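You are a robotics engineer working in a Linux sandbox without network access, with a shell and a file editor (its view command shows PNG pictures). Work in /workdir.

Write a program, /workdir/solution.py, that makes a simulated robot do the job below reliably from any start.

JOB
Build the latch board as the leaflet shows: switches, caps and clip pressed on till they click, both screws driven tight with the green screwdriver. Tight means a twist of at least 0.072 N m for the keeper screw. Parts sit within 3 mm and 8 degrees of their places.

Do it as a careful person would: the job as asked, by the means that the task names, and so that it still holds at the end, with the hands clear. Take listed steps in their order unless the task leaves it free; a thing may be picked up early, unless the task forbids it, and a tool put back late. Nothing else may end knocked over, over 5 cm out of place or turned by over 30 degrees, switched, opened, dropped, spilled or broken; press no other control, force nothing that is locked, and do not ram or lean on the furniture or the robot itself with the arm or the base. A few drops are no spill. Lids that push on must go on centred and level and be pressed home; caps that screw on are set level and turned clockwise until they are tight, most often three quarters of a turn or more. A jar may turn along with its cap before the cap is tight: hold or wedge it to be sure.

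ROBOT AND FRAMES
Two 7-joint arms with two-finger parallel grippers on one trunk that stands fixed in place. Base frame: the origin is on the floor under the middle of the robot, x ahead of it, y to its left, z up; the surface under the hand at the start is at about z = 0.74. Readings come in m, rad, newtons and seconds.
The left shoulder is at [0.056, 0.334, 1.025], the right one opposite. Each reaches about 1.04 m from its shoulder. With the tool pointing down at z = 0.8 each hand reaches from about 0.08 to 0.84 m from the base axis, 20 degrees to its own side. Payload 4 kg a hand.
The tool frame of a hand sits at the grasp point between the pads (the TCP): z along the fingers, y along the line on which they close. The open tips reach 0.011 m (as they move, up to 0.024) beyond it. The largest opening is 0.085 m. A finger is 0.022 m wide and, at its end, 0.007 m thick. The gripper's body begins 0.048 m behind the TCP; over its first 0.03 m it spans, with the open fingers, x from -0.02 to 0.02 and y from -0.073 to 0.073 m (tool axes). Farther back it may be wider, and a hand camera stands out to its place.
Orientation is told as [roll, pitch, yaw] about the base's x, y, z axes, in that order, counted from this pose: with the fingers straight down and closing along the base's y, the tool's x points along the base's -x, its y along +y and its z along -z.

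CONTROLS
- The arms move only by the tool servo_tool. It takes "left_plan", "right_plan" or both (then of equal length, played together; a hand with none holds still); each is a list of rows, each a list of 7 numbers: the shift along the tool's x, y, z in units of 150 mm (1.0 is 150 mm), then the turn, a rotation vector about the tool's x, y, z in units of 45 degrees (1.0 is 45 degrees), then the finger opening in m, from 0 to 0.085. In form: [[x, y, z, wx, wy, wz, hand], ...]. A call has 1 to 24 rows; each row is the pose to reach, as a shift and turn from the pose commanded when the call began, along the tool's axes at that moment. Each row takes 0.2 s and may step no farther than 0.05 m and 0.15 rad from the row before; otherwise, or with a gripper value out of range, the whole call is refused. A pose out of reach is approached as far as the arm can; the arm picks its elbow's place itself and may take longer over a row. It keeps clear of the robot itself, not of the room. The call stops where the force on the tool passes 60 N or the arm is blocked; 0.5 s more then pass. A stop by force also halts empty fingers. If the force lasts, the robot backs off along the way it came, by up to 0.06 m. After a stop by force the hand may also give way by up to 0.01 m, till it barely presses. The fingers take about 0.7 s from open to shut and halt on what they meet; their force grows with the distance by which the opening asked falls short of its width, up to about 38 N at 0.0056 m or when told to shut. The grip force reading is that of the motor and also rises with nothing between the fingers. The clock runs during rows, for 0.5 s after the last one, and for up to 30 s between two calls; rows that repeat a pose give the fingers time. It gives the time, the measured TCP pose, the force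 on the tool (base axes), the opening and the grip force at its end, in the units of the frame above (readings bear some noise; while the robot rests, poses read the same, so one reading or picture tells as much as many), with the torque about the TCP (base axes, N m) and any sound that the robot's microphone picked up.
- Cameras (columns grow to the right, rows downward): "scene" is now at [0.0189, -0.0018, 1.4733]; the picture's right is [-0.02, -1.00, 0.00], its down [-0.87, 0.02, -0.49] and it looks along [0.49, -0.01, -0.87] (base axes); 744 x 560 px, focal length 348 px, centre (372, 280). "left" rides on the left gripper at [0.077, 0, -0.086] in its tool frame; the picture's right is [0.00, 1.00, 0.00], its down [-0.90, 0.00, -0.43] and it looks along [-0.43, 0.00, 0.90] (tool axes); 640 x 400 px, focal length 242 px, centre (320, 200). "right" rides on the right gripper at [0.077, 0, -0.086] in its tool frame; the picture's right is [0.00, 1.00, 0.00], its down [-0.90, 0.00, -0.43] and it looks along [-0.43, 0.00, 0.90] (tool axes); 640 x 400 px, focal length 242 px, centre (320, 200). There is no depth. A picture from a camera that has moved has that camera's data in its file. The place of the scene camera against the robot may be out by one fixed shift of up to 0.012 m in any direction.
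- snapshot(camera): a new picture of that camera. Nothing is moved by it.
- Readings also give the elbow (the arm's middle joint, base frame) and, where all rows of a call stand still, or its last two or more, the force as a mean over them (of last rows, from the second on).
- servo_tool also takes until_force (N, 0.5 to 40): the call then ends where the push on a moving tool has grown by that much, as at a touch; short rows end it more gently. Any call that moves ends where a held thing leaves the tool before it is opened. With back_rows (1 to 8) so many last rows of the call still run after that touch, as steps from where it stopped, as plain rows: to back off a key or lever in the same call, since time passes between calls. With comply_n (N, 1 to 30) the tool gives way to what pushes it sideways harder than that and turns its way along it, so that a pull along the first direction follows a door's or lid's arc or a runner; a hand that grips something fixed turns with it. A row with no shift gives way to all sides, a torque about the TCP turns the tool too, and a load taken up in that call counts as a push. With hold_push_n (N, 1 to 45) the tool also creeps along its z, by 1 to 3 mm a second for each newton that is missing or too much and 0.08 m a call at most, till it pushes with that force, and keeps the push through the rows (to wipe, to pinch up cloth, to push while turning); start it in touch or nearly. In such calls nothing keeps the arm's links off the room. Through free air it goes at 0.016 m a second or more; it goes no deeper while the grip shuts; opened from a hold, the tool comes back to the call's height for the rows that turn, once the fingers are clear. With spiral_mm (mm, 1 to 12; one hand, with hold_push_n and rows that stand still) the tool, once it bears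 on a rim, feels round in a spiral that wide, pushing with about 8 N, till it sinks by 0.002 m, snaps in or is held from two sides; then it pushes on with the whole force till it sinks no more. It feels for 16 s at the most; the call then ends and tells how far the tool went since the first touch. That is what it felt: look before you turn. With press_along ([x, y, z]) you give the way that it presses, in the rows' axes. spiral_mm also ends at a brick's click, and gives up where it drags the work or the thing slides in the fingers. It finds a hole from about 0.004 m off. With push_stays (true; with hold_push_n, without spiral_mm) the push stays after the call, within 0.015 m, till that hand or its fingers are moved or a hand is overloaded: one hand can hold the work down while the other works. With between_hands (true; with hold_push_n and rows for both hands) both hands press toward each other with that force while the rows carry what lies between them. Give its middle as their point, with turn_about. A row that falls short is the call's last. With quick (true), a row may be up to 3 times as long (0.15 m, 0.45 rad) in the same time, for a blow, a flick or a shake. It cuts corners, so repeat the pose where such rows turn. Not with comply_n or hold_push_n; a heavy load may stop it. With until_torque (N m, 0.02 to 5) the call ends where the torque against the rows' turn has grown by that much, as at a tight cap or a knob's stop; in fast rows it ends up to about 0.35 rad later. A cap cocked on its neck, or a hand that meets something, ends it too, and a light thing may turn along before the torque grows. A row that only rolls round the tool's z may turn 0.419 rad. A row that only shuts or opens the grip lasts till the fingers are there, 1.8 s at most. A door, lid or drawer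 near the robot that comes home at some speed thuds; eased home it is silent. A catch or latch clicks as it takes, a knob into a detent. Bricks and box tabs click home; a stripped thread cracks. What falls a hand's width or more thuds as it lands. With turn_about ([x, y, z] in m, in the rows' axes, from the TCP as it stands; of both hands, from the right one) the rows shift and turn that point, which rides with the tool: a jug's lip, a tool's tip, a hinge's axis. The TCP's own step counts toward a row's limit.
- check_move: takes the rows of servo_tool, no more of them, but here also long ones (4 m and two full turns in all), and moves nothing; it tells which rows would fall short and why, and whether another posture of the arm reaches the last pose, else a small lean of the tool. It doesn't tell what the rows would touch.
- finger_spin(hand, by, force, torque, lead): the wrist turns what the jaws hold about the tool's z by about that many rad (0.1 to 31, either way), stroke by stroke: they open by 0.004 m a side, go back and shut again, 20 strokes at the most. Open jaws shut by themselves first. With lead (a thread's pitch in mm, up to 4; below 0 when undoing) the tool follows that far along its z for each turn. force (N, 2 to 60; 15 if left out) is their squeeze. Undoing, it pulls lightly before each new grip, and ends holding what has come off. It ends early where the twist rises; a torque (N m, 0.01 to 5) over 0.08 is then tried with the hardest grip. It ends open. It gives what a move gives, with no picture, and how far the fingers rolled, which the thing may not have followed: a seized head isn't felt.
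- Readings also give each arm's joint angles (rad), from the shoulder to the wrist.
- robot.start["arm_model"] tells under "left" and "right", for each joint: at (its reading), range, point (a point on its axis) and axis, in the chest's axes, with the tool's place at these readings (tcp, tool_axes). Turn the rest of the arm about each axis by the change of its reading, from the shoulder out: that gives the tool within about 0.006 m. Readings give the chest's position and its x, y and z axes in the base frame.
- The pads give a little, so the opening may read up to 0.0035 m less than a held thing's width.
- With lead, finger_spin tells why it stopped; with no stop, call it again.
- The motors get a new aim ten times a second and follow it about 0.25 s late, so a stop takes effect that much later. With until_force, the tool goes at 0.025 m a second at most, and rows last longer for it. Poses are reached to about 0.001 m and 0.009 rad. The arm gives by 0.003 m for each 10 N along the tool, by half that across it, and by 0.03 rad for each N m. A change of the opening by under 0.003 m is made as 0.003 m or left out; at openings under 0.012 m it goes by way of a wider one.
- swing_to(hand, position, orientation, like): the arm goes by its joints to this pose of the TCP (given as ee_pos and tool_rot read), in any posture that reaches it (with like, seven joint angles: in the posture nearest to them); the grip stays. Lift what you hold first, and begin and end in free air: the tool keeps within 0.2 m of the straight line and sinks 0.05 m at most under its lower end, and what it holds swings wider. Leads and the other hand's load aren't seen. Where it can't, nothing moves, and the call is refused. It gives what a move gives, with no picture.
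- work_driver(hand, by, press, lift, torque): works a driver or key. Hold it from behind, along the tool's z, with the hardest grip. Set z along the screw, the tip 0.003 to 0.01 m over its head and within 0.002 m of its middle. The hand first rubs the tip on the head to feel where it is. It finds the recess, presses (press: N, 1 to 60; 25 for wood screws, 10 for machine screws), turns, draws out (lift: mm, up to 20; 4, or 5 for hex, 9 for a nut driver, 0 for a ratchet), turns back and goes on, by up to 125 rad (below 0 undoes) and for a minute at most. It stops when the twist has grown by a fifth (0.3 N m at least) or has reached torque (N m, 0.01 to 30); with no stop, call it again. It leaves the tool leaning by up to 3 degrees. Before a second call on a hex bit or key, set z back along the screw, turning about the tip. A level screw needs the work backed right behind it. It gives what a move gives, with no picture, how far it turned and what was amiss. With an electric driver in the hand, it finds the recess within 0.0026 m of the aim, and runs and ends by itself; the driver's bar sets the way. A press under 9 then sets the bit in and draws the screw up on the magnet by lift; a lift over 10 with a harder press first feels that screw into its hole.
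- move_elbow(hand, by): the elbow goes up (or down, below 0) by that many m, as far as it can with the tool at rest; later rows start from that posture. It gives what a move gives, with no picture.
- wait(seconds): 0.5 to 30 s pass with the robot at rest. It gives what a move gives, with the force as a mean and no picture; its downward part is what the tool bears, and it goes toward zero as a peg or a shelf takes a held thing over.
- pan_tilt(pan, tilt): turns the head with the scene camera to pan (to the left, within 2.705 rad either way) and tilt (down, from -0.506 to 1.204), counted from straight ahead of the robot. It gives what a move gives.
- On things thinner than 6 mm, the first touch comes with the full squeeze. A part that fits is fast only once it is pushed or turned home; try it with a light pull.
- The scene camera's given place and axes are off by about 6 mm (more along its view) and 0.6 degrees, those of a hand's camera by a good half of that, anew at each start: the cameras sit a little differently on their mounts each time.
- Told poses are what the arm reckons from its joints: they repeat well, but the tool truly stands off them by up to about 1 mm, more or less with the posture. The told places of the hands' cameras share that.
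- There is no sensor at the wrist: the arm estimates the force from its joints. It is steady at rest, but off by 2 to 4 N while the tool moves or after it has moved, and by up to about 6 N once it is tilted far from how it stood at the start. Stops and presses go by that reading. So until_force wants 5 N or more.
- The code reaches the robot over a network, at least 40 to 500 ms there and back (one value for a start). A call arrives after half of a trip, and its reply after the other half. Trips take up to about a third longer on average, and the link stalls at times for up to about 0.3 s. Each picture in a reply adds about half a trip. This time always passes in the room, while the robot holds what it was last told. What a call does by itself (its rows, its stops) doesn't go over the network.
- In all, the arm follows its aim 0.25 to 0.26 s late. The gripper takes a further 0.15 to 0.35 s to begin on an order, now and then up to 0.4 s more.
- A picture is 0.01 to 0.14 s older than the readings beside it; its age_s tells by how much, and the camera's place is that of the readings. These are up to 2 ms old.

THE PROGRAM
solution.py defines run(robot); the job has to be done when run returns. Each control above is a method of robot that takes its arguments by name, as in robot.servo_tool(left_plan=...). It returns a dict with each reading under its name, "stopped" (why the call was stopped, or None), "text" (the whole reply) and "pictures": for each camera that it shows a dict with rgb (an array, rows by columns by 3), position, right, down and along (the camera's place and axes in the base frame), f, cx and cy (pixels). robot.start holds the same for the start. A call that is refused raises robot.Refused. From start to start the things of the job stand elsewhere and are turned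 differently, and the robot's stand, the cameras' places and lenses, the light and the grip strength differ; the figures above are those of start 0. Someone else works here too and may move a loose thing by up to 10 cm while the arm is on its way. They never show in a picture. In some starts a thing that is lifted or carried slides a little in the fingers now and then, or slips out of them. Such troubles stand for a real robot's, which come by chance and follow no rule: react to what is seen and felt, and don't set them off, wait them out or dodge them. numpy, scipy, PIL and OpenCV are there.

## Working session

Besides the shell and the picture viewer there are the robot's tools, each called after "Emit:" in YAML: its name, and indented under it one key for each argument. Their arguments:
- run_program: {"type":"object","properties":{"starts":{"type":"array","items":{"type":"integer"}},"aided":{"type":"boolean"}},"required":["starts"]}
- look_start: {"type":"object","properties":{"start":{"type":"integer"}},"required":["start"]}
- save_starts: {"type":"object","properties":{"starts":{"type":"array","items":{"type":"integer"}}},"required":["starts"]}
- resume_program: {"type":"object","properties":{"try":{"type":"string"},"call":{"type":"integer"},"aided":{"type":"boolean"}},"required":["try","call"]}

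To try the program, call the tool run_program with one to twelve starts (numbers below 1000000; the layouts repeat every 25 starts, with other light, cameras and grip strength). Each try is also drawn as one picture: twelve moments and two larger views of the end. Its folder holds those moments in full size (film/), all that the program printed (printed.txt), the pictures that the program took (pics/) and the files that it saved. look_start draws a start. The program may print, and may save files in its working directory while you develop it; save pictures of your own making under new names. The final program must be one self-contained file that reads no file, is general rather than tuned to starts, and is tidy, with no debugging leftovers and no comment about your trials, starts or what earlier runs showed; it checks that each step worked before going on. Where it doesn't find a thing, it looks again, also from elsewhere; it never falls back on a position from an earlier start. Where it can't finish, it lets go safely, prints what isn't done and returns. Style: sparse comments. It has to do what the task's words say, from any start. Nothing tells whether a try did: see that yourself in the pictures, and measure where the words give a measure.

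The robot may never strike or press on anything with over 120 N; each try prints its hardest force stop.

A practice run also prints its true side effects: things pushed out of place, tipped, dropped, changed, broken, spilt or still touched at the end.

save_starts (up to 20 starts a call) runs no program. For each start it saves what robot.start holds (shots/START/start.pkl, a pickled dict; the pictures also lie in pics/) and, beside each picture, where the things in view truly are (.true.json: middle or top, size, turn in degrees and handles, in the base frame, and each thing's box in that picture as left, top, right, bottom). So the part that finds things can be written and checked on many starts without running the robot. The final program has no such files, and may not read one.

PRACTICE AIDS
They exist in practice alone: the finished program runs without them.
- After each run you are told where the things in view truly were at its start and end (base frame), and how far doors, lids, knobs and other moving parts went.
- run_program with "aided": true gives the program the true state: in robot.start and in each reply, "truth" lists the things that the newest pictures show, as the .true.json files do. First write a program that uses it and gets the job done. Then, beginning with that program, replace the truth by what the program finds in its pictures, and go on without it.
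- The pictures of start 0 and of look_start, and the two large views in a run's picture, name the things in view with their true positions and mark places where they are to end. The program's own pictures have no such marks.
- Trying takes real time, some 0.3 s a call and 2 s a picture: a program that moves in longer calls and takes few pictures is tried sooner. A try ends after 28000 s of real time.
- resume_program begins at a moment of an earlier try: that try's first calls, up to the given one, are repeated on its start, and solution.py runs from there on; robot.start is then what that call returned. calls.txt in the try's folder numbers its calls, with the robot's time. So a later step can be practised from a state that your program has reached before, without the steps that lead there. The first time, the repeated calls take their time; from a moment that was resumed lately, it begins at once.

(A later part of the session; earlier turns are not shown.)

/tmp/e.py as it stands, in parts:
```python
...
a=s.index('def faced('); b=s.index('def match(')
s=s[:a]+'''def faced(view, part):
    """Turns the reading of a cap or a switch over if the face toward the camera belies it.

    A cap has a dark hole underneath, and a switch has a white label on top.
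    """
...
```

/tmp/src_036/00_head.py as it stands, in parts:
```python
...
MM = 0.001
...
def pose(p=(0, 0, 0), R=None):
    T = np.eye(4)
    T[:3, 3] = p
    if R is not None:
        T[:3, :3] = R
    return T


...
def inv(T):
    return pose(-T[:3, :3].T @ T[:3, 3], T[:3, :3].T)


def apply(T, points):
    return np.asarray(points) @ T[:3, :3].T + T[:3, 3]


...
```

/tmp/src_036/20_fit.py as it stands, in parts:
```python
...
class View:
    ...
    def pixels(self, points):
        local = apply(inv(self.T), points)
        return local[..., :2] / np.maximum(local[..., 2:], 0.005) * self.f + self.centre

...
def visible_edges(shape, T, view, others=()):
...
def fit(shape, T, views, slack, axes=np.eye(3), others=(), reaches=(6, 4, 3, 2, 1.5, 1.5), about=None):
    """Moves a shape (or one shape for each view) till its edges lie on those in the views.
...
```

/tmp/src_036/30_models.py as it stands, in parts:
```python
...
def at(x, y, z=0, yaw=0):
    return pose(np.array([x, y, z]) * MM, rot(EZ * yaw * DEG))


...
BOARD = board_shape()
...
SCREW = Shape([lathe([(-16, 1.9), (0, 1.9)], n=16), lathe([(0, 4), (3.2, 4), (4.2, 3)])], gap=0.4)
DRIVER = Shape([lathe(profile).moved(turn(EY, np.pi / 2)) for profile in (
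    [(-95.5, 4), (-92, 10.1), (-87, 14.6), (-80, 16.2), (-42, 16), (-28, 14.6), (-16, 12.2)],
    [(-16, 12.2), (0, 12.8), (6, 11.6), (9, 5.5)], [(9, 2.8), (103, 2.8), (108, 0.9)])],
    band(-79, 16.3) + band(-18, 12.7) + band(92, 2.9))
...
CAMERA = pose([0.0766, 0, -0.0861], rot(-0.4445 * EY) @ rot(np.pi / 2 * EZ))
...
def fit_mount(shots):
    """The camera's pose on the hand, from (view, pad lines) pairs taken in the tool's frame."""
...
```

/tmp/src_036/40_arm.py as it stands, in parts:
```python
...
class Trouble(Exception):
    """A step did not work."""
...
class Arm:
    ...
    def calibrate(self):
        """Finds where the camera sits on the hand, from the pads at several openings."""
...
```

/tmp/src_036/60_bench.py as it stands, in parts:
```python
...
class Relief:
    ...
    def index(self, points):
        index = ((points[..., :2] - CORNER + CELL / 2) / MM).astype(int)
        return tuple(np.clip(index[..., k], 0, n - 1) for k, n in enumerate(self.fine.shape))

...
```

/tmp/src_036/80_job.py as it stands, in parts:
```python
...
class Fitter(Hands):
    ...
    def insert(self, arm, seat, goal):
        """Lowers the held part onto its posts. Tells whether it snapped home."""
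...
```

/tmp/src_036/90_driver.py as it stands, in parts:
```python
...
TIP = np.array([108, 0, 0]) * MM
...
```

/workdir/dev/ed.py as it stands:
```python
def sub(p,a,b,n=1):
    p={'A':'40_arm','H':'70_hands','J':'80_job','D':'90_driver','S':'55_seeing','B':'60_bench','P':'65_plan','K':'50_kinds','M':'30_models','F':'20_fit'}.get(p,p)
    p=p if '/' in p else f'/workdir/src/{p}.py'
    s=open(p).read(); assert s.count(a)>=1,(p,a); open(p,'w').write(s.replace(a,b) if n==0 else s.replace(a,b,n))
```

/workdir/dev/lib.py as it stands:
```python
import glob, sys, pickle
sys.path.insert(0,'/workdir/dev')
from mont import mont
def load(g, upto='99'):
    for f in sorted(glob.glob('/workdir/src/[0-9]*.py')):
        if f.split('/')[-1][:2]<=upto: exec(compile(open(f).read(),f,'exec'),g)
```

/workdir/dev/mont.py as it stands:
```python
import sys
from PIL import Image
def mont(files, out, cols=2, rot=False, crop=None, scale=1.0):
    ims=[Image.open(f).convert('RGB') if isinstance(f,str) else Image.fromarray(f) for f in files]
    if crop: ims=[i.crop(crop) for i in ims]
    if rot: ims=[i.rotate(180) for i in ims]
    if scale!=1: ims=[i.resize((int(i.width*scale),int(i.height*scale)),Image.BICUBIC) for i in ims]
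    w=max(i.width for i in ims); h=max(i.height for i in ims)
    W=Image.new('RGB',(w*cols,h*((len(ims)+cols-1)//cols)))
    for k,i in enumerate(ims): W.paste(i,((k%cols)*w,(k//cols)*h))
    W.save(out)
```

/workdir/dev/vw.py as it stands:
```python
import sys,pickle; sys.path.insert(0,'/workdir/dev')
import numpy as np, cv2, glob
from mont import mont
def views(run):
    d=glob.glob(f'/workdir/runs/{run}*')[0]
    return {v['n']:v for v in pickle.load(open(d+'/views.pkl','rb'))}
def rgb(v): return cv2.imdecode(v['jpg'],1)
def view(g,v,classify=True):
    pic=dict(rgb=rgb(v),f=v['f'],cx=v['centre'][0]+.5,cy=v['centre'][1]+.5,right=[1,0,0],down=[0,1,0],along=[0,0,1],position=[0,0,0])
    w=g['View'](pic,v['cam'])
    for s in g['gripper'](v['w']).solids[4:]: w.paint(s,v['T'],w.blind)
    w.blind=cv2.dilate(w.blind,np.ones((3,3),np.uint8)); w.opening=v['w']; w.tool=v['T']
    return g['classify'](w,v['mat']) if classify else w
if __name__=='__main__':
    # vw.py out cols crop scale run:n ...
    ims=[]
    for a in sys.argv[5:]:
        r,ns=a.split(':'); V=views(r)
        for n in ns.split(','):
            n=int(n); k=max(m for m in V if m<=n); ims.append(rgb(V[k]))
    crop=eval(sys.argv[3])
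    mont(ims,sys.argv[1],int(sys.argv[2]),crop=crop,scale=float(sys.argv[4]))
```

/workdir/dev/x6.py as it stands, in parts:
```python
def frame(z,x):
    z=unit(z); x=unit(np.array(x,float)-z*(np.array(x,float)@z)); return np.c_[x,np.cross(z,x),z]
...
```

View /tmp/a.png

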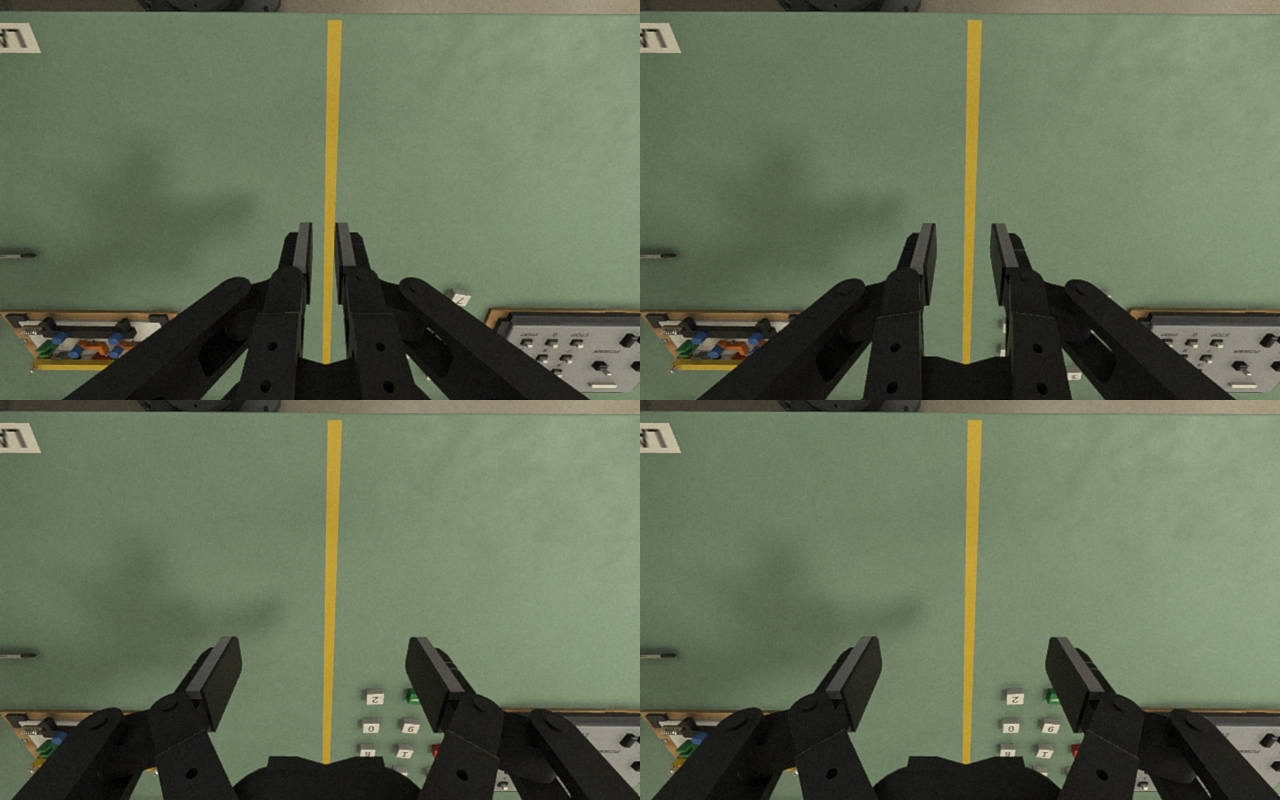

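```bash
cd /workdir && python - <<'E'
import sys; sys.path.insert(0,'dev')
from ed import sub
sub('M','''    """The camera's pose on the hand, from (view, pad lines) pairs taken in the tool's frame."""''','''    """The camera's pose on the hand and the share of edges found, from (view, pad lines) pairs in the tool's frame."""''')
sub('M','''    starts = [pose(across @ [a, b, 0] * MM) for a in (-4, 0, 4) for b in (-4, 0, 4)]''','''    starts = [pose(across @ step * [4, 4, 4] * MM) for step in itertools.product(range(-2, 3), range(-2, 3), np.arange(-3, 4, 1.5))]''')
sub('M','''across @ step * [4, 4, 4] * MM''','''across @ step * 4 * MM''')
sub('M','''    T, _ = fit(shapes, max(rough''','''    T, found = fit(shapes, max(rough''')
sub('M','''    return inv(T) @ CAMERA''','''    return inv(T) @ CAMERA, found''')
sub('A','''    def calibrate(self):''','''    def calibrate(self, least):''')
sub('A','''        self.mount = fit_mount(shots)''','''        mount, found = fit_mount(shots)
        if found < least:
            raise Trouble(f"the {self.name} hand's pads do not show clearly")
        self.mount = mount''')
sub('H','''                if arm.mat is None and not own:
                    arm.calibrate()''','''                if arm.mount is CAMERA:
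                    arm.calibrate(0.75 - 0.08 * self.surveys)''')
E
grep -n "drive" runs/036_start15/log.txt | head; awk '$1>=425 && $1<=690' runs/036_start15/log.txt | cut -c1-230 | grep -v "measure_board\|line_up" | head -150
```

```text
293: 319    556  = find (<screwdriver r0 [ 514.1 -340.6] yaw91 s0.91>)
294: 319    556  lose  <screwdriver r0 [ 514.1 -340.6] yaw91 s0.91>
295: 319    556   search  screwdriver [ 514.1 -340.6  752.5] (0.26 0.2 0.26)
299: 321    560  = find (<screwdriver r0 [ 513.5 -340.3] yaw92 s0.90>)
300: 321    560  drive  <screw -94,30>
301: 321    560   fetch_driver  R
302: 321    560    take  screwdriver ([500.   0. 860.][-35.2  35.2  84.9]) L
303: 321    560     = find (<screwdriver r0 [ 513.5 -340.3] yaw92 s0.90>)
305: 324    569     = approach <screwdriver r0 [ 515.6 -340.2] yaw91 s0.89>
306: 324    569     pick  <screwdriver r0 [ 515.6 -340.2] yaw91 s0.89> <T R w25/37 lean4 roll0 st0.0 ->0 g[ 0.   0.  12.3]>
 426    790   . r 8 {'until_force': 5} [660.8  14.3 933.5] F [ 0.7  1.6 -0.2] Mz0.07 w28.8 stopped in row 5 (right hand): FORCE
 427    796   . r 24 {'hold_push_n': 10, 'until_torque': 0.3} [662.8  11.4 933. ] F [-2.6  0.7  9.2] Mz-0.10 w28.8 
 428    798   . r 11 {'hold_push_n': 10, 'until_torque': 0.3} [662.1  10.8 932.9] F [-1.8  0.8  0.4] Mz0.09 w28.8 stopped in row 4 (right hand): the torque grew by the amount asked
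 429    800   . r 11 {'hold_push_n': 10, 'until_torque': 0.22} [660.7  11.8 932.8] F [-2.  -2.1  8.3] Mz0.00 w28.8 
 429    800   report  7 [ 1.4  2.5 -1.3] False
 436    812   . r 8 {'until_force': 5} [661.7  15.6 935.9] F [-2.  -0.5 -0.8] Mz0.17 w28.8 stopped in row 4 (right hand): FORCE
 437    818   . r 24 {'hold_push_n': 10, 'until_torque': 0.3} [665.4  12.5 936. ] F [-2.5  2.3 10. ] Mz0.00 w28.8 
 438    822   . r 11 {'hold_push_n': 10, 'until_torque': 0.3} [662.6  11.  935.7] F [-1.2 -1.8  7.4] Mz0.02 w28.8 
 438    822   report  8 [ 3.5 -0.5  1.6] False
 445    834   . r 8 {'until_force': 5} [662.2  15.8 936. ] F [-1.6 -1.   0.1] Mz0.15 w28.8 stopped in row 4 (right hand): FORCE
 446    840   . r 24 {'hold_push_n': 10, 'until_torque': 0.3} [665.6  12.  936. ] F [-1.8 -1.1 10.3] Mz0.13 w28.8 
 447    842   . r 11 {'hold_push_n': 10, 'until_torque': 0.3} [664.   12.3 935.6] F [ 0.1 -0.7  9.3] Mz0.04 w28.8 
 447    842   report  9 [5.8 0.2 1.7] False
 454    855   . r 8 {'until_force': 5} [662.   13.8 933.6] F [-2.5 -0.1  0.6] Mz0.15 w28.8 stopped in row 5 (right hand): FORCE
 455    861   . r 24 {'hold_push_n': 10, 'until_torque': 0.3} [665.1  12.3 932.3] F [-2.2 -0.4 10.2] Mz0.15 w28.8 
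 456    864   . r 11 {'hold_push_n': 10, 'until_torque': 0.3} [662.7  12.6 931.9] F [0.1 0.8 8.7] Mz0.06 w28.8 
 456    864   report  10 [ 3.9  2.3 -2. ] False
 463    877   . r 8 {'until_force': 5} [660.5  14.8 934.4] F [-2.4  0.4 -0.2] Mz0.22 w28.8 stopped in row 5 (right hand): FORCE
 464    882   . r 24 {'hold_push_n': 10, 'until_torque': 0.3} [663.5  12.3 931.6] F [-4.4  1.6  9.3] Mz0.07 w28.8 
 465    885   . r 11 {'hold_push_n': 10, 'until_torque': 0.3} [661.2  12.7 931.2] F [-1.3 -1.5  9.5] Mz0.01 w28.8 
 465    885   report  11 [ 2.1  2.8 -2.9] False
 472    898   . r 8 {'until_force': 5} [662.3  13.9 934.5] F [-1.2 -0.4  1.7] Mz0.23 w28.8 stopped in row 5 (right hand): FORCE
 473    903   . r 24 {'hold_push_n': 10, 'until_torque': 0.3} [666.6  11.3 934.7] F [-2.1  0.6  9.1] Mz0.11 w28.8 
 474    906   . r 11 {'hold_push_n': 10, 'until_torque': 0.3} [664.2  10.6 934.2] F [-0.6  0.3 10.3] Mz0.08 w28.8 
 474    906   report  12 [4.5 1.6 0.2] False
 481    919   . r 8 {'until_force': 5} [662.1  13.4 932.8] F [-2.4 -0.6 -0.9] Mz0.03 w28.8 stopped in row 6 (right hand): FORCE
 482    925   . r 24 {'hold_push_n': 10, 'until_torque': 0.3} [665.   11.3 931.1] F [-1.6  0.8  9.1] Mz0.23 w28.8 
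 483    928   . r 11 {'hold_push_n': 10, 'until_torque': 0.3} [662.5  12.  930.8] F [-1.4  0.4  9.7] Mz-0.01 w28.8 
 483    928   report  13 [ 3.3  3.7 -3.1] False
 486    937  !! drive Trouble the screw does not follow the screwdriver
 486    937  recover  the screw does not follow the screwdriver
 486    937  drive  <screw -94,30>
 486    937   fetch_driver  R
 496    958    = true_up found 0.518 tip [  0.1  -0.7 155.4] d[1.3 2.  1.5] r[-0.9  0.4  0. ]
 507    983   . r 8 {'until_force': 5} [662.   13.2 934.1] F [-1.3 -1.   1.3] Mz0.26 w28.8 stopped in row 5 (right hand): FORCE
 508    988   . r 24 {'hold_push_n': 10, 'until_torque': 0.3} [663.1  10.6 933.7] F [-1.9 -0.1  8.8] Mz-0.13 w28.8 
 509    991   . r 11 {'hold_push_n': 10, 'until_torque': 0.3} [662.3  11.1 933.8] F [-0.8 -0.5  0.5] Mz0.23 w28.8 stopped in row 7 (right hand): the torque grew by the amount asked
 510    994   . r 11 {'hold_push_n': 10, 'until_torque': 0.22} [662.2  11.6 933.6] F [-3.  -1.8 10.7] Mz0.02 w28.8 
 510    994   report  1 [ 3.9 -2.  -0.5] False
 517   1006   . r 8 {'until_force': 5} [662.5  12.4 933.9] F [-1.1 -1.   0.3] Mz0.03 w28.8 stopped in row 5 (right hand): FORCE
 518   1013   . r 24 {'hold_push_n': 10, 'until_torque': 0.3} [663.5  10.  933.6] F [-1.6 -1.7  9.7] Mz-0.12 w28.8 
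 519   1018   . r 11 {'hold_push_n': 10, 'until_torque': 0.3} [662.6  11.4 933. ] F [-2.3 -1.3  8.9] Mz0.15 w28.8 
 519   1018   report  2 [ 2.3 -0.5 -1.2] False
 526   1030   . r 8 {'until_force': 5} [663.4  14.  933.4] F [-1.   0.8  2. ] Mz0.12 w28.8 stopped in row 4 (right hand): FORCE
 527   1036   . r 24 {'hold_push_n': 10, 'until_torque': 0.3} [664.6  13.6 933.6] F [-0.7 -1.6  6.8] Mz0.15 w28.8 
 528   1039   . r 11 {'hold_push_n': 10, 'until_torque': 0.3} [665.9  14.  920.5] F [ 1.1 -2.6  4.6] Mz0.03 w28.8 
 528   1039   report  3 [  5.3  -0.1 -13.6] False
 535   1052   . r 8 {'until_force': 5} [660.9  15.6 931.8] F [ 0.1 -0.5  0.9] Mz0.13 w28.8 stopped in row 6 (right hand): FORCE
 536   1056   . r 24 {'hold_push_n': 10, 'until_torque': 0.3} [661.9  13.6 930.5] F [-0.8 -0.3  3. ] Mz0.15 w28.8 stopped in row 15 (right hand): the torque grew by the amount asked
 537   1057   . r 11 {'hold_push_n': 10, 'until_torque': 0.22} [662.9  12.3 930.7] F [1.2 0.9 0.3] Mz0.03 w28.8 stopped in row 4 (right hand): the torque grew by the amount asked
 537   1057   report  4 [-0.4 -1.9 -3.6] True
 537   1057   withdraw  R <screw -94,30>
 540   1064  drive  <screw 94,30>
 540   1064   fetch_driver  R
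 549   1082    = true_up found 0.52 tip [  0.3  -0.3 155.5] d[0.2 1.  1.8] r[-0.4  0.2  0. ]
 560   1107   . r 8 {'until_force': 5} [ 686.1 -168.4  936.8] F [ 0.1 -0.1 -0.7] Mz0.19 w28.8 stopped in row 4 (right hand): FORCE
 561   1112   . r 24 {'hold_push_n': 10, 'until_torque': 0.3} [ 685.6 -168.3  935.5] F [-3.  -0.8  8.7] Mz-0.04 w28.8 
 562   1116   . r 11 {'hold_push_n': 10, 'until_torque': 0.3} [ 685.2 -168.1  935.3] F [-2.7 -0.6  8.9] Mz-0.05 w28.8 
 562   1116   report  1 [0.1 0.7 1. ] False
 569   1129   . r 8 {'until_force': 5} [ 686.3 -169.5  936.5] F [-1.  -0.1 -0.3] Mz0.01 w28.8 stopped in row 3 (right hand): FORCE
 570   1135   . r 24 {'hold_push_n': 10, 'until_torque': 0.3} [ 687.  -169.1  934.8] F [-2.9 -1.   8.7] Mz0.10 w28.8 
 571   1138   . r 11 {'hold_push_n': 10, 'until_torque': 0.3} [ 687.1 -168.1  934.7] F [-2.2 -1.1  7.7] Mz0.11 w28.8 
 571   1138   report  2 [-0.5  0.9  0.4] False
 578   1150   . r 8 {'until_force': 5} [ 688.1 -168.6  934.8] F [-0.7  0.5  0. ] Mz0.16 w28.8 stopped in row 4 (right hand): FORCE
 579   1156   . r 24 {'hold_push_n': 10, 'until_torque': 0.3} [ 687.8 -169.   934.2] F [-2.6 -0.7  8.5] Mz0.13 w28.8 
 580   1159   . r 11 {'hold_push_n': 10, 'until_torque': 0.3} [ 688.5 -168.3  934. ] F [-3.8 -0.1  9.4] Mz0.08 w28.8 
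 580   1159   report  3 [-0.4  0.3  0. ] False
 587   1171   . r 8 {'until_force': 5} [ 689.3 -169.   934.2] F [-0.4  0.5  1.5] Mz0.15 w28.8 stopped in row 4 (right hand): FORCE
 588   1177   . r 24 {'hold_push_n': 10, 'until_torque': 0.3} [ 689.2 -168.9  933.7] F [-1.2 -0.2  9.2] Mz-0.01 w28.8 
 589   1181   . r 11 {'hold_push_n': 10, 'until_torque': 0.3} [ 689.6 -168.9  933.5] F [-1.5 -0.4 10.2] Mz0.05 w28.8 
 589   1181   report  4 [-1.2  0.1 -0.8] False
 596   1193   . r 8 {'until_force': 5} [ 689.1 -168.5  933.9] F [-1.  -0.3  2.3] Mz0.09 w28.8 stopped in row 5 (right hand): FORCE
 597   1199   . r 24 {'hold_push_n': 10, 'until_torque': 0.3} [ 688.9 -168.8  933.4] F [-3.1 -0.5  9.6] Mz0.00 w28.8 
 598   1202   . r 11 {'hold_push_n': 10, 'until_torque': 0.3} [ 689.1 -168.8  933.1] F [-2.1  2.4  8.7] Mz0.03 w28.8 
 598   1202   report  5 [-0.3 -0.1 -1.4] False
 605   1215   . r 8 {'until_force': 5} [ 689.9 -169.3  933.1] F [-0.3  1.3  1. ] Mz0.17 w28.8 stopped in row 6 (right hand): FORCE
 606   1221   . r 24 {'hold_push_n': 10, 'until_torque': 0.3} [ 689.7 -169.3  932.6] F [-1.5 -0.2  7.6] Mz0.12 w28.8 
 607   1224   . r 11 {'hold_push_n': 10, 'until_torque': 0.3} [ 689.7 -168.7  932.3] F [-1.6  1.   8.8] Mz0.13 w28.8 
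 607   1224   report  6 [-0.5  0.1 -2.2] False
 614   1236   . r 8 {'until_force': 5} [ 690.6 -169.   932.5] F [-0.8 -0.1  0.4] Mz0.22 w28.8 stopped in row 7 (right hand): FORCE
 615   1242   . r 24 {'hold_push_n': 10, 'until_torque': 0.3} [ 690.2 -169.   932.1] F [-2.3 -0.4  7.9] Mz0.09 w28.8 
 616   1245   . r 11 {'hold_push_n': 10, 'until_torque': 0.3} [ 691.1 -168.8  931.7] F [-2.3 -0.6  8. ] Mz-0.02 w28.8 
 616   1245   report  7 [ 0.1  0.4 -2.9] False
 623   1258   . r 8 {'until_force': 5} [ 691.1 -169.4  931.8] F [-1.2 -0.9  1.4] Mz0.14 w28.8 stopped in row 6 (right hand): FORCE
 624   1263   . r 24 {'hold_push_n': 10, 'until_torque': 0.3} [ 691.1 -169.9  931.4] F [-3.   0.8  8.2] Mz0.04 w28.8 
 625   1266   . r 11 {'hold_push_n': 10, 'until_torque': 0.3} [ 691.3 -168.5  931.3] F [-1.4  1.9  7.6] Mz0.20 w28.8 
 625   1266   report  8 [-1.2  0.2 -3.1] False
 632   1279   . r 8 {'until_force': 5} [ 692.2 -172.3  931.4] F [-1.3  0.9  0.7] Mz0.12 w28.8 stopped in row 6 (right hand): FORCE
 633   1283   . r 24 {'hold_push_n': 10, 'until_torque': 0.3} [ 692.7 -170.5  931.5] F [-0.8 -0.8  0.1] Mz0.01 w28.8 stopped in row 12 (right hand): the torque grew by the amount asked
 634   1284   . r 11 {'hold_push_n': 10, 'until_torque': 0.22} [ 693.  -170.3  932. ] F [ 0.4 -0.3  0.6] Mz-0.11 w28.8 stopped in row 4 (right hand): the torque grew by the amount asked
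 634   1284   report  9 [ 4.4  1.3 -2.1] True
 641   1294   . r 8 {'until_force': 5} [ 692.3 -171.3  935.4] F [0. 1. 1.] Mz0.11 w28.8 stopped in row 5 (right hand): FORCE
 642   1299   . r 24 {'hold_push_n': 10, 'until_torque': 0.3} [ 692.9 -171.7  934.2] F [ 0.5 -0.9  9.9] Mz0.04 w28.8 
 643   1302   . r 11 {'hold_push_n': 10, 'until_torque': 0.3} [ 691.5 -170.1  931.3] F [-1.2 -0.8  9.2] Mz0.27 w28.8 
 643   1302   report  10 [-0.2  1.  -3.4] False
 650   1315   . r 8 {'until_force': 5} [ 692.  -170.8  933.9] F [ 0.4 -0.5  1.1] Mz0.08 w28.8 stopped in row 4 (right hand): FORCE
 651   1320   . r 24 {'hold_push_n': 10, 'until_torque': 0.3} [ 691.7 -169.3  931.8] F [ 1.2  1.  -0.5] Mz0.01 w28.8 stopped in row 17 (right hand): the torque grew by the amount asked
 652   1321   . r 11 {'hold_push_n': 10, 'until_torque': 0.22} [ 691.9 -168.8  932. ] F [-1.3 -0.6  0. ] Mz0.12 w28.8 stopped in row 4 (right hand): the torque grew by the amount asked
 652   1321   report  11 [ 0.1  3.2 -2.7] True
 659   1332   . r 8 {'until_force': 5} [ 692.7 -170.6  935.2] F [-0.3 -0.2  0.5] Mz0.05 w28.8 stopped in row 5 (right hand): FORCE
 660   1338   . r 24 {'hold_push_n': 10, 'until_torque': 0.3} [ 692.2 -171.3  935.1] F [-1.9 -0.7 10.2] Mz0.11 w28.8 
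 661   1341   . r 11 {'hold_push_n': 10, 'until_torque': 0.3} [ 692.2 -170.4  916.9] F [-1.   0.5  7.8] Mz0.24 w28.8 
 661   1341   report  12 [  0.5  -0.4 -17.7] False
 668   1354   . r 8 {'until_force': 5} [ 691.6 -171.5  922. ] F [ 0.4  0.9 -0.6] Mz0.30 w28.8 
 669   1360   . r 24 {'hold_push_n': 10, 'until_torque': 0.3} [ 692.8 -171.   911.8] F [-2.3 -2.5  9.3] Mz0.03 w28.8 
 670   1363   . r 11 {'hold_push_n': 10, 'until_torque': 0.3} [ 694.5 -171.1  911.7] F [-1.6 -0.5 11.2] Mz0.13 w28.8 
 670   1363   report  13 [  2.6  -0.4 -22.5] False
 673   1371  !! drive Trouble the screw does not follow the screwdriver
 673   1371  recover  the screw does not follow the screwdriver
 673   1371  drive  <screw 94,30>
 673   1371   fetch_driver  R
 683   1393    = true_up found 0.536 tip [ -0.2   0.1 155.8] d[-0.5 -0.7  2. ] r[ 0.7 -0.5  0. ]
 690   1412  !! drive Trouble the board does not show where it should lie
 690   1412  recover  the board does not show where it should lie
 690   1412  drive  <screw 94,30>
 690   1412   fetch_driver  R
```

```bash
cd /workdir && awk '$1>=321 && $1<=432' runs/036_start15/log.txt | cut -c1-210 | head -150; cat runs/036_start15/printed.txt | tail -30
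```

```text
 321    560    = inspect pic321
 321    560   = search True
 321    560  = find (<screwdriver r0 [ 513.5 -340.3] yaw92 s0.90>)
 321    560  drive  <screw -94,30>
 321    560   fetch_driver  R
 321    560    take  screwdriver ([500.   0. 860.][-35.2  35.2  84.9]) L
 321    560     = find (<screwdriver r0 [ 513.5 -340.3] yaw92 s0.90>)
 321    560     = plan <T R w25/37 lean4 roll0 st0.0 ->0 g[ 0.   0.  12.3]>
 324    569     = approach <screwdriver r0 [ 515.6 -340.2] yaw91 s0.89>
 324    569     pick  <screwdriver r0 [ 515.6 -340.2] yaw91 s0.89> <T R w25/37 lean4 roll0 st0.0 ->0 g[ 0.   0.  12.3]>
 326    573      . r 5 {'until_force': 6} [ 516.6 -351.3  763.9] F [-0.2  0.8  0.1] Mz0.17 w36.9 stopped in row 5 (right hand): FORCE
 329    576     = measure_hold pic329 ok True d[ 0.2 -0.1 -0. ] r[ 0.  -0.5 -0.9]
 329    576     lay_down  R [416.9   0.  752.9][0. 4. 0.] 0
 332    587      . r 6 {'until_force': 6} [412.4  -0.2 765.4] F [-1.1 -0.5  0.5] Mz0.15 w26.4 stopped in row 6 (right hand): FORCE
 335    590     = find (<screwdriver r0 [423.1   0. ] yaw0 s0.89>)
 335    590     = plan <T L w25/37 lean9 roll0 st0.0 ->-1 g[ 0.   0.  13.2]>
 339    600     = approach <screwdriver r0 [424.    0.3] yaw-1 s0.85>
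 339    600     pick  <screwdriver r0 [424.    0.3] yaw-1 s0.85> <T L w25/37 lean9 roll0 st0.0 ->-1 g[ 0.   0.  13.2]>
 341    604      . l 5 {'until_force': 6} [414.5  -0.1 764. ] F [-0.6  1.1  5.4] Mz0.06 w36.9 
 343    607    = take <T L w25/37 lean9 roll0 st0.0 ->-1 g[ 0.   0.  13.2]>
 344    607    = measure_hold pic344 ok True d[-1.8  0.   2.2] r[-0.  -1.4 -0.1]
 344    607    hand_over  L
 348    616     = measure_driver found 0.459 tip [113.   -0.5   0.4] d[ 2.3 -0.3 -6.3] r[ 0.   2.  -0.1]
 349    621     . r 19 {'until_force': 10} [500.  -30.3 892.2] F [ 0.4 -1.9 -0.1] Mz0.30 w55.2 
 349    621     seize  R 8
 351    624     = seize [0. 0. 0.][0. 0. 0.]
 355    628     = measure_driver found 0.576 tip [ -1.1  -1.  155.7] d[-0.8 -0.7  0.4] r[ 0.  -0.2  0. ]
 361    636    = true_up found 0.566 tip [ -1.3  -1.  155.9] d[-0.2 -0.   0.1] r[ 0.2 -0.2  0.1]
 368    656   = measure_board (pic365 pic368) found 0.654 d[-0.6  0.4 -0.1] r[0.  0.  0.1]
 368    656   = measure_board (pic365 pic368) found 0.654 d[-0. -0. -0.] r[-0.  0.  0.]
 368    656   = measure_board (pic368) found 0.696 d[-0.  -0.1  0.1] r[-0.  0. -0.]
 368    656   = measure_board (pic368) found 0.699 d[0. 0. 0.] r[-0.  0. -0.]
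 369    656    = measure_board (pic369) found 0.701 d[-0.   0.1 -0.1] r[ 0.  0. -0.]
 369    656   = line_up tip [ -1.3  -3.1 154.4] head [672.9  15.  779. ]
 372    662   . r 8 {'until_force': 5} [662.7  12.5 926. ] F [0.3 0.  0.8] Mz0.11 w28.8 stopped in row 8 (right hand): FORCE
 373    667   . r 24 {'hold_push_n': 10, 'until_torque': 0.3} [667.6   7.3 916.6] F [ 0.3 -2.1  9.1] Mz0.17 w28.8 
 374    670   . r 11 {'hold_push_n': 10, 'until_torque': 0.3} [665.9   6.2 905.3] F [ 2.8 -2.2  5.4] Mz0.15 w28.8 
 374    670   report  1 [ 10.5  -3.7 -27.1] False
 378    678    = measure_board (pic378) found 0.677 d[-0.5  1.1  0.5] r[-0.   0.   0.7]
 378    678   = line_up tip [ -1.3  -2.1 154.2] head [672.5  16.1 779.5]
 381    682   . r 8 {'until_force': 5} [659.9  12.  936.5] F [-1.9 -0.6 -0.7] Mz0.10 w28.8 stopped in row 3 (right hand): FORCE
 382    688   . r 24 {'hold_push_n': 10, 'until_torque': 0.3} [662.2   9.2 936. ] F [-2.4 -1.   8.1] Mz0.00 w28.8 
 383    692   . r 11 {'hold_push_n': 10, 'until_torque': 0.3} [660.7  10.2 934.6] F [-3.4 -1.2 11. ] Mz0.06 w28.8 
 383    692   report  2 [0.9 1.2 1.5] False
 387    700    = measure_board (pic387) found 0.666 d[ 0.4 -0.3  0.4] r[-0.   0.   0.3]
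 387    700   = line_up tip [ -1.3  -2.7 154.2] head [672.9  15.8 779.9]
 390    704   . r 8 {'until_force': 5} [661.1  13.2 937.8] F [-1.1 -1.   1.2] Mz-0.02 w28.8 stopped in row 3 (right hand): FORCE
 391    711   . r 24 {'hold_push_n': 10, 'until_torque': 0.3} [664.5   9.9 937.9] F [-0.9  1.8  8.9] Mz0.08 w28.8 
 392    714   . r 11 {'hold_push_n': 10, 'until_torque': 0.3} [662.4   9.6 937.9] F [ 0.  -0.9 11.3] Mz0.05 w28.8 
 392    714   report  3 [4.2 2.  4.7] False
 396    722    = measure_board (pic396) found 0.666 d[0.3 0.2 0.2] r[-0.  -0.  -0.1]
 396    722   = line_up tip [ -1.3  -2.5 154.2] head [673.2  16.  780.2]
 399    726   . r 8 {'until_force': 5} [661.6  11.8 935. ] F [0.  1.2 0.4] Mz0.05 w28.8 stopped in row 5 (right hand): FORCE
 400    732   . r 24 {'hold_push_n': 10, 'until_torque': 0.3} [663.7   9.3 934.4] F [-1.2 -0.8  8.4] Mz0.08 w28.8 
 401    736   . r 11 {'hold_push_n': 10, 'until_torque': 0.3} [661.4   9.5 934.1] F [-0.1 -1.2  8.2] Mz0.11 w28.8 
 401    736   report  4 [3.  1.6 0.7] False
 405    744    = measure_board (pic405) found 0.654 d[0.1 0.3 0.3] r[-0.  0.  1.]
 405    744   = line_up tip [ -1.3  -2.6 154.2] head [673.2  16.4 780.4]
 408    748   . r 8 {'until_force': 5} [660.9  12.4 934.3] F [-1.3 -1.1  0.8] Mz0.08 w28.8 stopped in row 4 (right hand): FORCE
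 409    754   . r 24 {'hold_push_n': 10, 'until_torque': 0.3} [663.5   9.2 933.9] F [-2.4  1.4  8.2] Mz0.03 w28.8 
 410    757   . r 11 {'hold_push_n': 10, 'until_torque': 0.3} [661.2  10.3 933.5] F [-1.7  1.7  8.2] Mz0.04 w28.8 
 410    757   report  5 [ 2.2  2.2 -0.3] False
 414    765    = measure_board (pic414) found 0.667 d[0.  0.4 0.3] r[-0.   0.   0.3]
 414    765   = line_up tip [ -1.3  -2.5 154.2] head [673.3  16.7 780.7]
 417    769   . r 8 {'until_force': 5} [661.7  13.4 936.6] F [-0.8 -0.6  1. ] Mz0.20 w28.8 stopped in row 4 (right hand): FORCE
 418    775   . r 24 {'hold_push_n': 10, 'until_torque': 0.3} [665.2  10.4 936.9] F [-0.9  1.7  7.3] Mz0.18 w28.8 
 419    778   . r 11 {'hold_push_n': 10, 'until_torque': 0.3} [662.6   7.8 936.4] F [ 0.5 -3.7  9. ] Mz0.17 w28.8 
 419    778   report  6 [ 3.7 -2.5  2.3] False
 423    786    = measure_board (pic423) found 0.656 d[-0.7  1.3  0. ] r[ 0.  -0.   0.3]
 423    786   = line_up tip [ -1.3  -2.5 154.2] head [672.6  18.  780.7]
 426    790   . r 8 {'until_force': 5} [660.8  14.3 933.5] F [ 0.7  1.6 -0.2] Mz0.07 w28.8 stopped in row 5 (right hand): FORCE
 427    796   . r 24 {'hold_push_n': 10, 'until_torque': 0.3} [662.8  11.4 933. ] F [-2.6  0.7  9.2] Mz-0.10 w28.8 
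 428    798   . r 11 {'hold_push_n': 10, 'until_torque': 0.3} [662.1  10.8 932.9] F [-1.8  0.8  0.4] Mz0.09 w28.8 stopped in row 4 (right hand): the torque grew by the amount asked
 429    800   . r 11 {'hold_push_n': 10, 'until_torque': 0.22} [660.7  11.8 932.8] F [-2.  -2.1  8.3] Mz0.00 w28.8 
 429    800   report  7 [ 1.4  2.5 -1.3] False
trouble: the screw does not follow the screwdriver
trouble: the screw does not follow the screwdriver
trouble: the board does not show where it should lie
trouble: the board does not show where it should lie
trouble: the board does not show where it should lie
trouble: the board does not show where it should lie
trouble: the board does not show where it should lie
trouble: the board does not show where it should lie
trouble: the board does not show where it should lie
trouble: the board does not show where it should lie
trouble: the board does not show where it should lie
trouble: the board does not show where it should lie
trouble: the board does not show where it should lie
not done: drive a screw tight, put the screwdriver back
```

```bash
cd /workdir && awk '$1>=483 && $1<=690' runs/036_start15/log.txt | cut -c1-210 | grep "measure_board\|line_up\|true_up\|report"
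```

```text
 483    928   report  13 [ 3.3  3.7 -3.1] False
 496    958    = true_up found 0.518 tip [  0.1  -0.7 155.4] d[1.3 2.  1.5] r[-0.9  0.4  0. ]
 503    978   = measure_board (pic500 pic503) found 0.6 d[-1.   1.   0.1] r[-0.  -0.   0.4]
 503    978   = measure_board (pic500 pic503) found 0.608 d[-0.   0.   0.1] r[-0. -0.  0.]
 503    978   = measure_board (pic503) found 0.672 d[ 0.  -0.1 -0. ] r[ 0. -0.  0.]
 503    978   = measure_board (pic503) found 0.671 d[-0.  0. -0.] r[ 0. -0. -0.]
 504    978    = measure_board (pic504) found 0.682 d[ 0.   0.1 -0. ] r[ 0. -0. -0.]
 504    978   = line_up tip [  0.1  -1.5 153.8] head [673.1  18.4 781.1]
 510    994   report  1 [ 3.9 -2.  -0.5] False
 514   1002    = measure_board (pic514) found 0.657 d[ 0.7  0.  -0. ] r[ 0.  -0.  -0.1]
 514   1002   = line_up tip [  0.1  -0.9 153.8] head [673.8  18.4 781.1]
 519   1018   report  2 [ 2.3 -0.5 -1.2] False
 523   1026    = measure_board (pic523) found 0.685 d[1.1 2.1 0. ] r[ 0.  -0.  -0.1]
 523   1026   = line_up tip [  0.1  -0.1 153.8] head [674.9  20.6 781.2]
 528   1039   report  3 [  5.3  -0.1 -13.6] False
 532   1047    = measure_board (pic532) found 0.652 d[-2.1  0.1 -0.1] r[ 0.  -0.   0.3]
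 532   1047   = line_up tip [  0.1  -1.3 153.7] head [672.8  20.7 781. ]
 537   1057   report  4 [-0.4 -1.9 -3.6] True
 549   1082    = true_up found 0.52 tip [  0.3  -0.3 155.5] d[0.2 1.  1.8] r[-0.4  0.2  0. ]
 556   1102   = measure_board (pic553 pic556) found 0.574 d[-4.3 -2.3 -0. ] r[-0.  -0.  -1.9]
 556   1102   = measure_board (pic553 pic556) found 0.628 d[-0.1 -0.1 -0.1] r[-0.  -0.  -0.1]
 556   1102   = measure_board (pic556) found 0.654 d[-0.  -0.1 -0.1] r[-0. -0. -0.]
 556   1102   = measure_board (pic556) found 0.654 d[-0.  -0.  -0.1] r[-0. -0. -0.]
 557   1102    = measure_board (pic557) found 0.653 d[ 0.1  0.1 -0.1] r[-0. -0.  0.]
 557   1102   = line_up tip [  0.3  -0.7 154. ] head [ 685.5 -168.8  780.3]
 562   1116   report  1 [0.1 0.7 1. ] False
 566   1125    = measure_board (pic566) found 0.67 d[ 1.3  0.  -0.1] r[-0.  -0.   0.3]
 566   1125   = line_up tip [  0.3  -0.  154.1] head [ 686.8 -168.8  780.2]
 571   1138   report  2 [-0.5  0.9  0.4] False
 575   1146    = measure_board (pic575) found 0.662 d[ 1.5  0.5 -0.1] r[-0.  -0.   0.5]
 575   1146   = line_up tip [  0.3   0.2 153.9] head [ 688.3 -168.4  780.1]
 580   1159   report  3 [-0.4  0.3  0. ] False
 584   1167    = measure_board (pic584) found 0.678 d[ 1.3 -0.5 -0. ] r[-0.  -0.   0.4]
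 584   1167   = line_up tip [  0.3  -0.1 154.2] head [ 689.6 -168.8  780.1]
 589   1181   report  4 [-1.2  0.1 -0.8] False
 593   1189    = measure_board (pic593) found 0.659 d[-0.1 -0.2  0.1] r[ 0.  -0.  -0.1]
 593   1189   = line_up tip [  0.3  -0.5 154.3] head [ 689.5 -169.   780.2]
 598   1202   report  5 [-0.3 -0.1 -1.4] False
 602   1211    = measure_board (pic602) found 0.649 d[ 0.7 -0.  -0. ] r[-0.  -0.   0.3]
 602   1211   = line_up tip [  0.3  -0.3 154.3] head [ 690.2 -169.   780.2]
 607   1224   report  6 [-0.5  0.1 -2.2] False
 611   1232    = measure_board (pic611) found 0.656 d[ 0.4 -0.4  0.2] r[0.  0.  0.1]
 611   1232   = line_up tip [  0.3  -0.4 154.3] head [ 690.6 -169.4  780.3]
 616   1245   report  7 [ 0.1  0.4 -2.9] False
 620   1253    = measure_board (pic620) found 0.657 d[0.7 0.3 0.1] r[ 0.  -0.   0.1]
 620   1253   = line_up tip [  0.3   0.2 154. ] head [ 691.3 -169.2  780.4]
 625   1266   report  8 [-1.2  0.2 -3.1] False
 629   1274    = measure_board (pic629) found 0.656 d[ 0.8 -1.6 -0. ] r[-0.  -0.   0.1]
 629   1274   = line_up tip [  0.3   0.8 153.8] head [ 692.2 -170.7  780.4]
 634   1284   report  9 [ 4.4  1.3 -2.1] True
 638   1289    = measure_board (pic638) found 0.0957 d[-0.  0. -0.] r[0. 0. 0.]
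 638   1289   = line_up tip [  0.3   0.  154.3] head [ 692.2 -170.7  780.4]
 643   1302   report  10 [-0.2  1.  -3.4] False
 647   1311    = measure_board (pic647) found 0.0833 d[-0.  0. -0.] r[0. 0. 0.]
 647   1311   = line_up tip [  0.3   0.2 154.3] head [ 692.2 -170.7  780.4]
 652   1321   report  11 [ 0.1  3.2 -2.7] True
 656   1327    = measure_board (pic656) found 0.0854 d[-0.  0. -0.] r[0. 0. 0.]
 656   1327   = line_up tip [  0.3  -0.1 154.2] head [ 692.2 -170.7  780.4]
 661   1341   report  12 [  0.5  -0.4 -17.7] False
 665   1349    = measure_board (pic665) found 0.0791 d[-0.  0. -0.] r[0. 0. 0.]
 665   1349   = line_up tip [  0.3   0.8 153.8] head [ 692.2 -170.7  780.4]
 670   1363   report  13 [  2.6  -0.4 -22.5] False
 683   1393    = true_up found 0.536 tip [ -0.2   0.1 155.8] d[-0.5 -0.7  2. ] r[ 0.7 -0.5  0. ]
 690   1412   = measure_board (pic687 pic690) found 0.11 d[-0.  0. -0.] r[0. 0. 0.]
 690   1412   = measure_board (pic687 pic690) found 0.11 d[-0.  0. -0.] r[0. 0. 0.]
```

```bash
cd /workdir && cat > /tmp/c5.py <<'E'
import sys; sys.path.insert(0,'dev')
from lib import *; load(globals())
from vw import *
np.set_printoptions(precision=2,suppress=True,linewidth=200)
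run=sys.argv[1]; V=views(run); ns=sorted(V)
ims=[]
for n in map(int,sys.argv[2].split(',')):
    v=V[n]; w=view(globals(),v,False); nxt=V[ns[min(ns.index(n)+1,len(ns)-1)]]
    S=5
    D=v['T']@(nxt['load'][1] if nxt['arm']==v['arm'] and nxt['load'] else v['load'][1])
    c=w.pixels(apply(D,TIP)); x0,y0=int(c[0])-45,int(c[1])-45
    im=cv2.resize(rgb(v)[y0:y0+90,x0:x0+90],None,fx=S,fy=S,interpolation=cv2.INTER_CUBIC); raw=im.copy()
    def dots(shape,T,col):
        for u in w.pixels(apply(T,shape.points[visible_edges(shape,T,w)])): cv2.circle(im,tuple(np.rint((u-[x0,y0]+.5)*S-.5).astype(int)),1,col,-1)
    dots(DRIVER,D,(255,0,0)); dots(BOARD,nxt['board'],(0,0,255))
    for x in (-94,94): dots(SCREW,nxt['board']@at(x,30,24),(0,255,0))
    ims+= [raw,im]
mont(ims,'/tmp/a.png',4)
E
python /tmp/c5.py 036_start15 365,369,378,387,396,405
```

```text
(no output)
```

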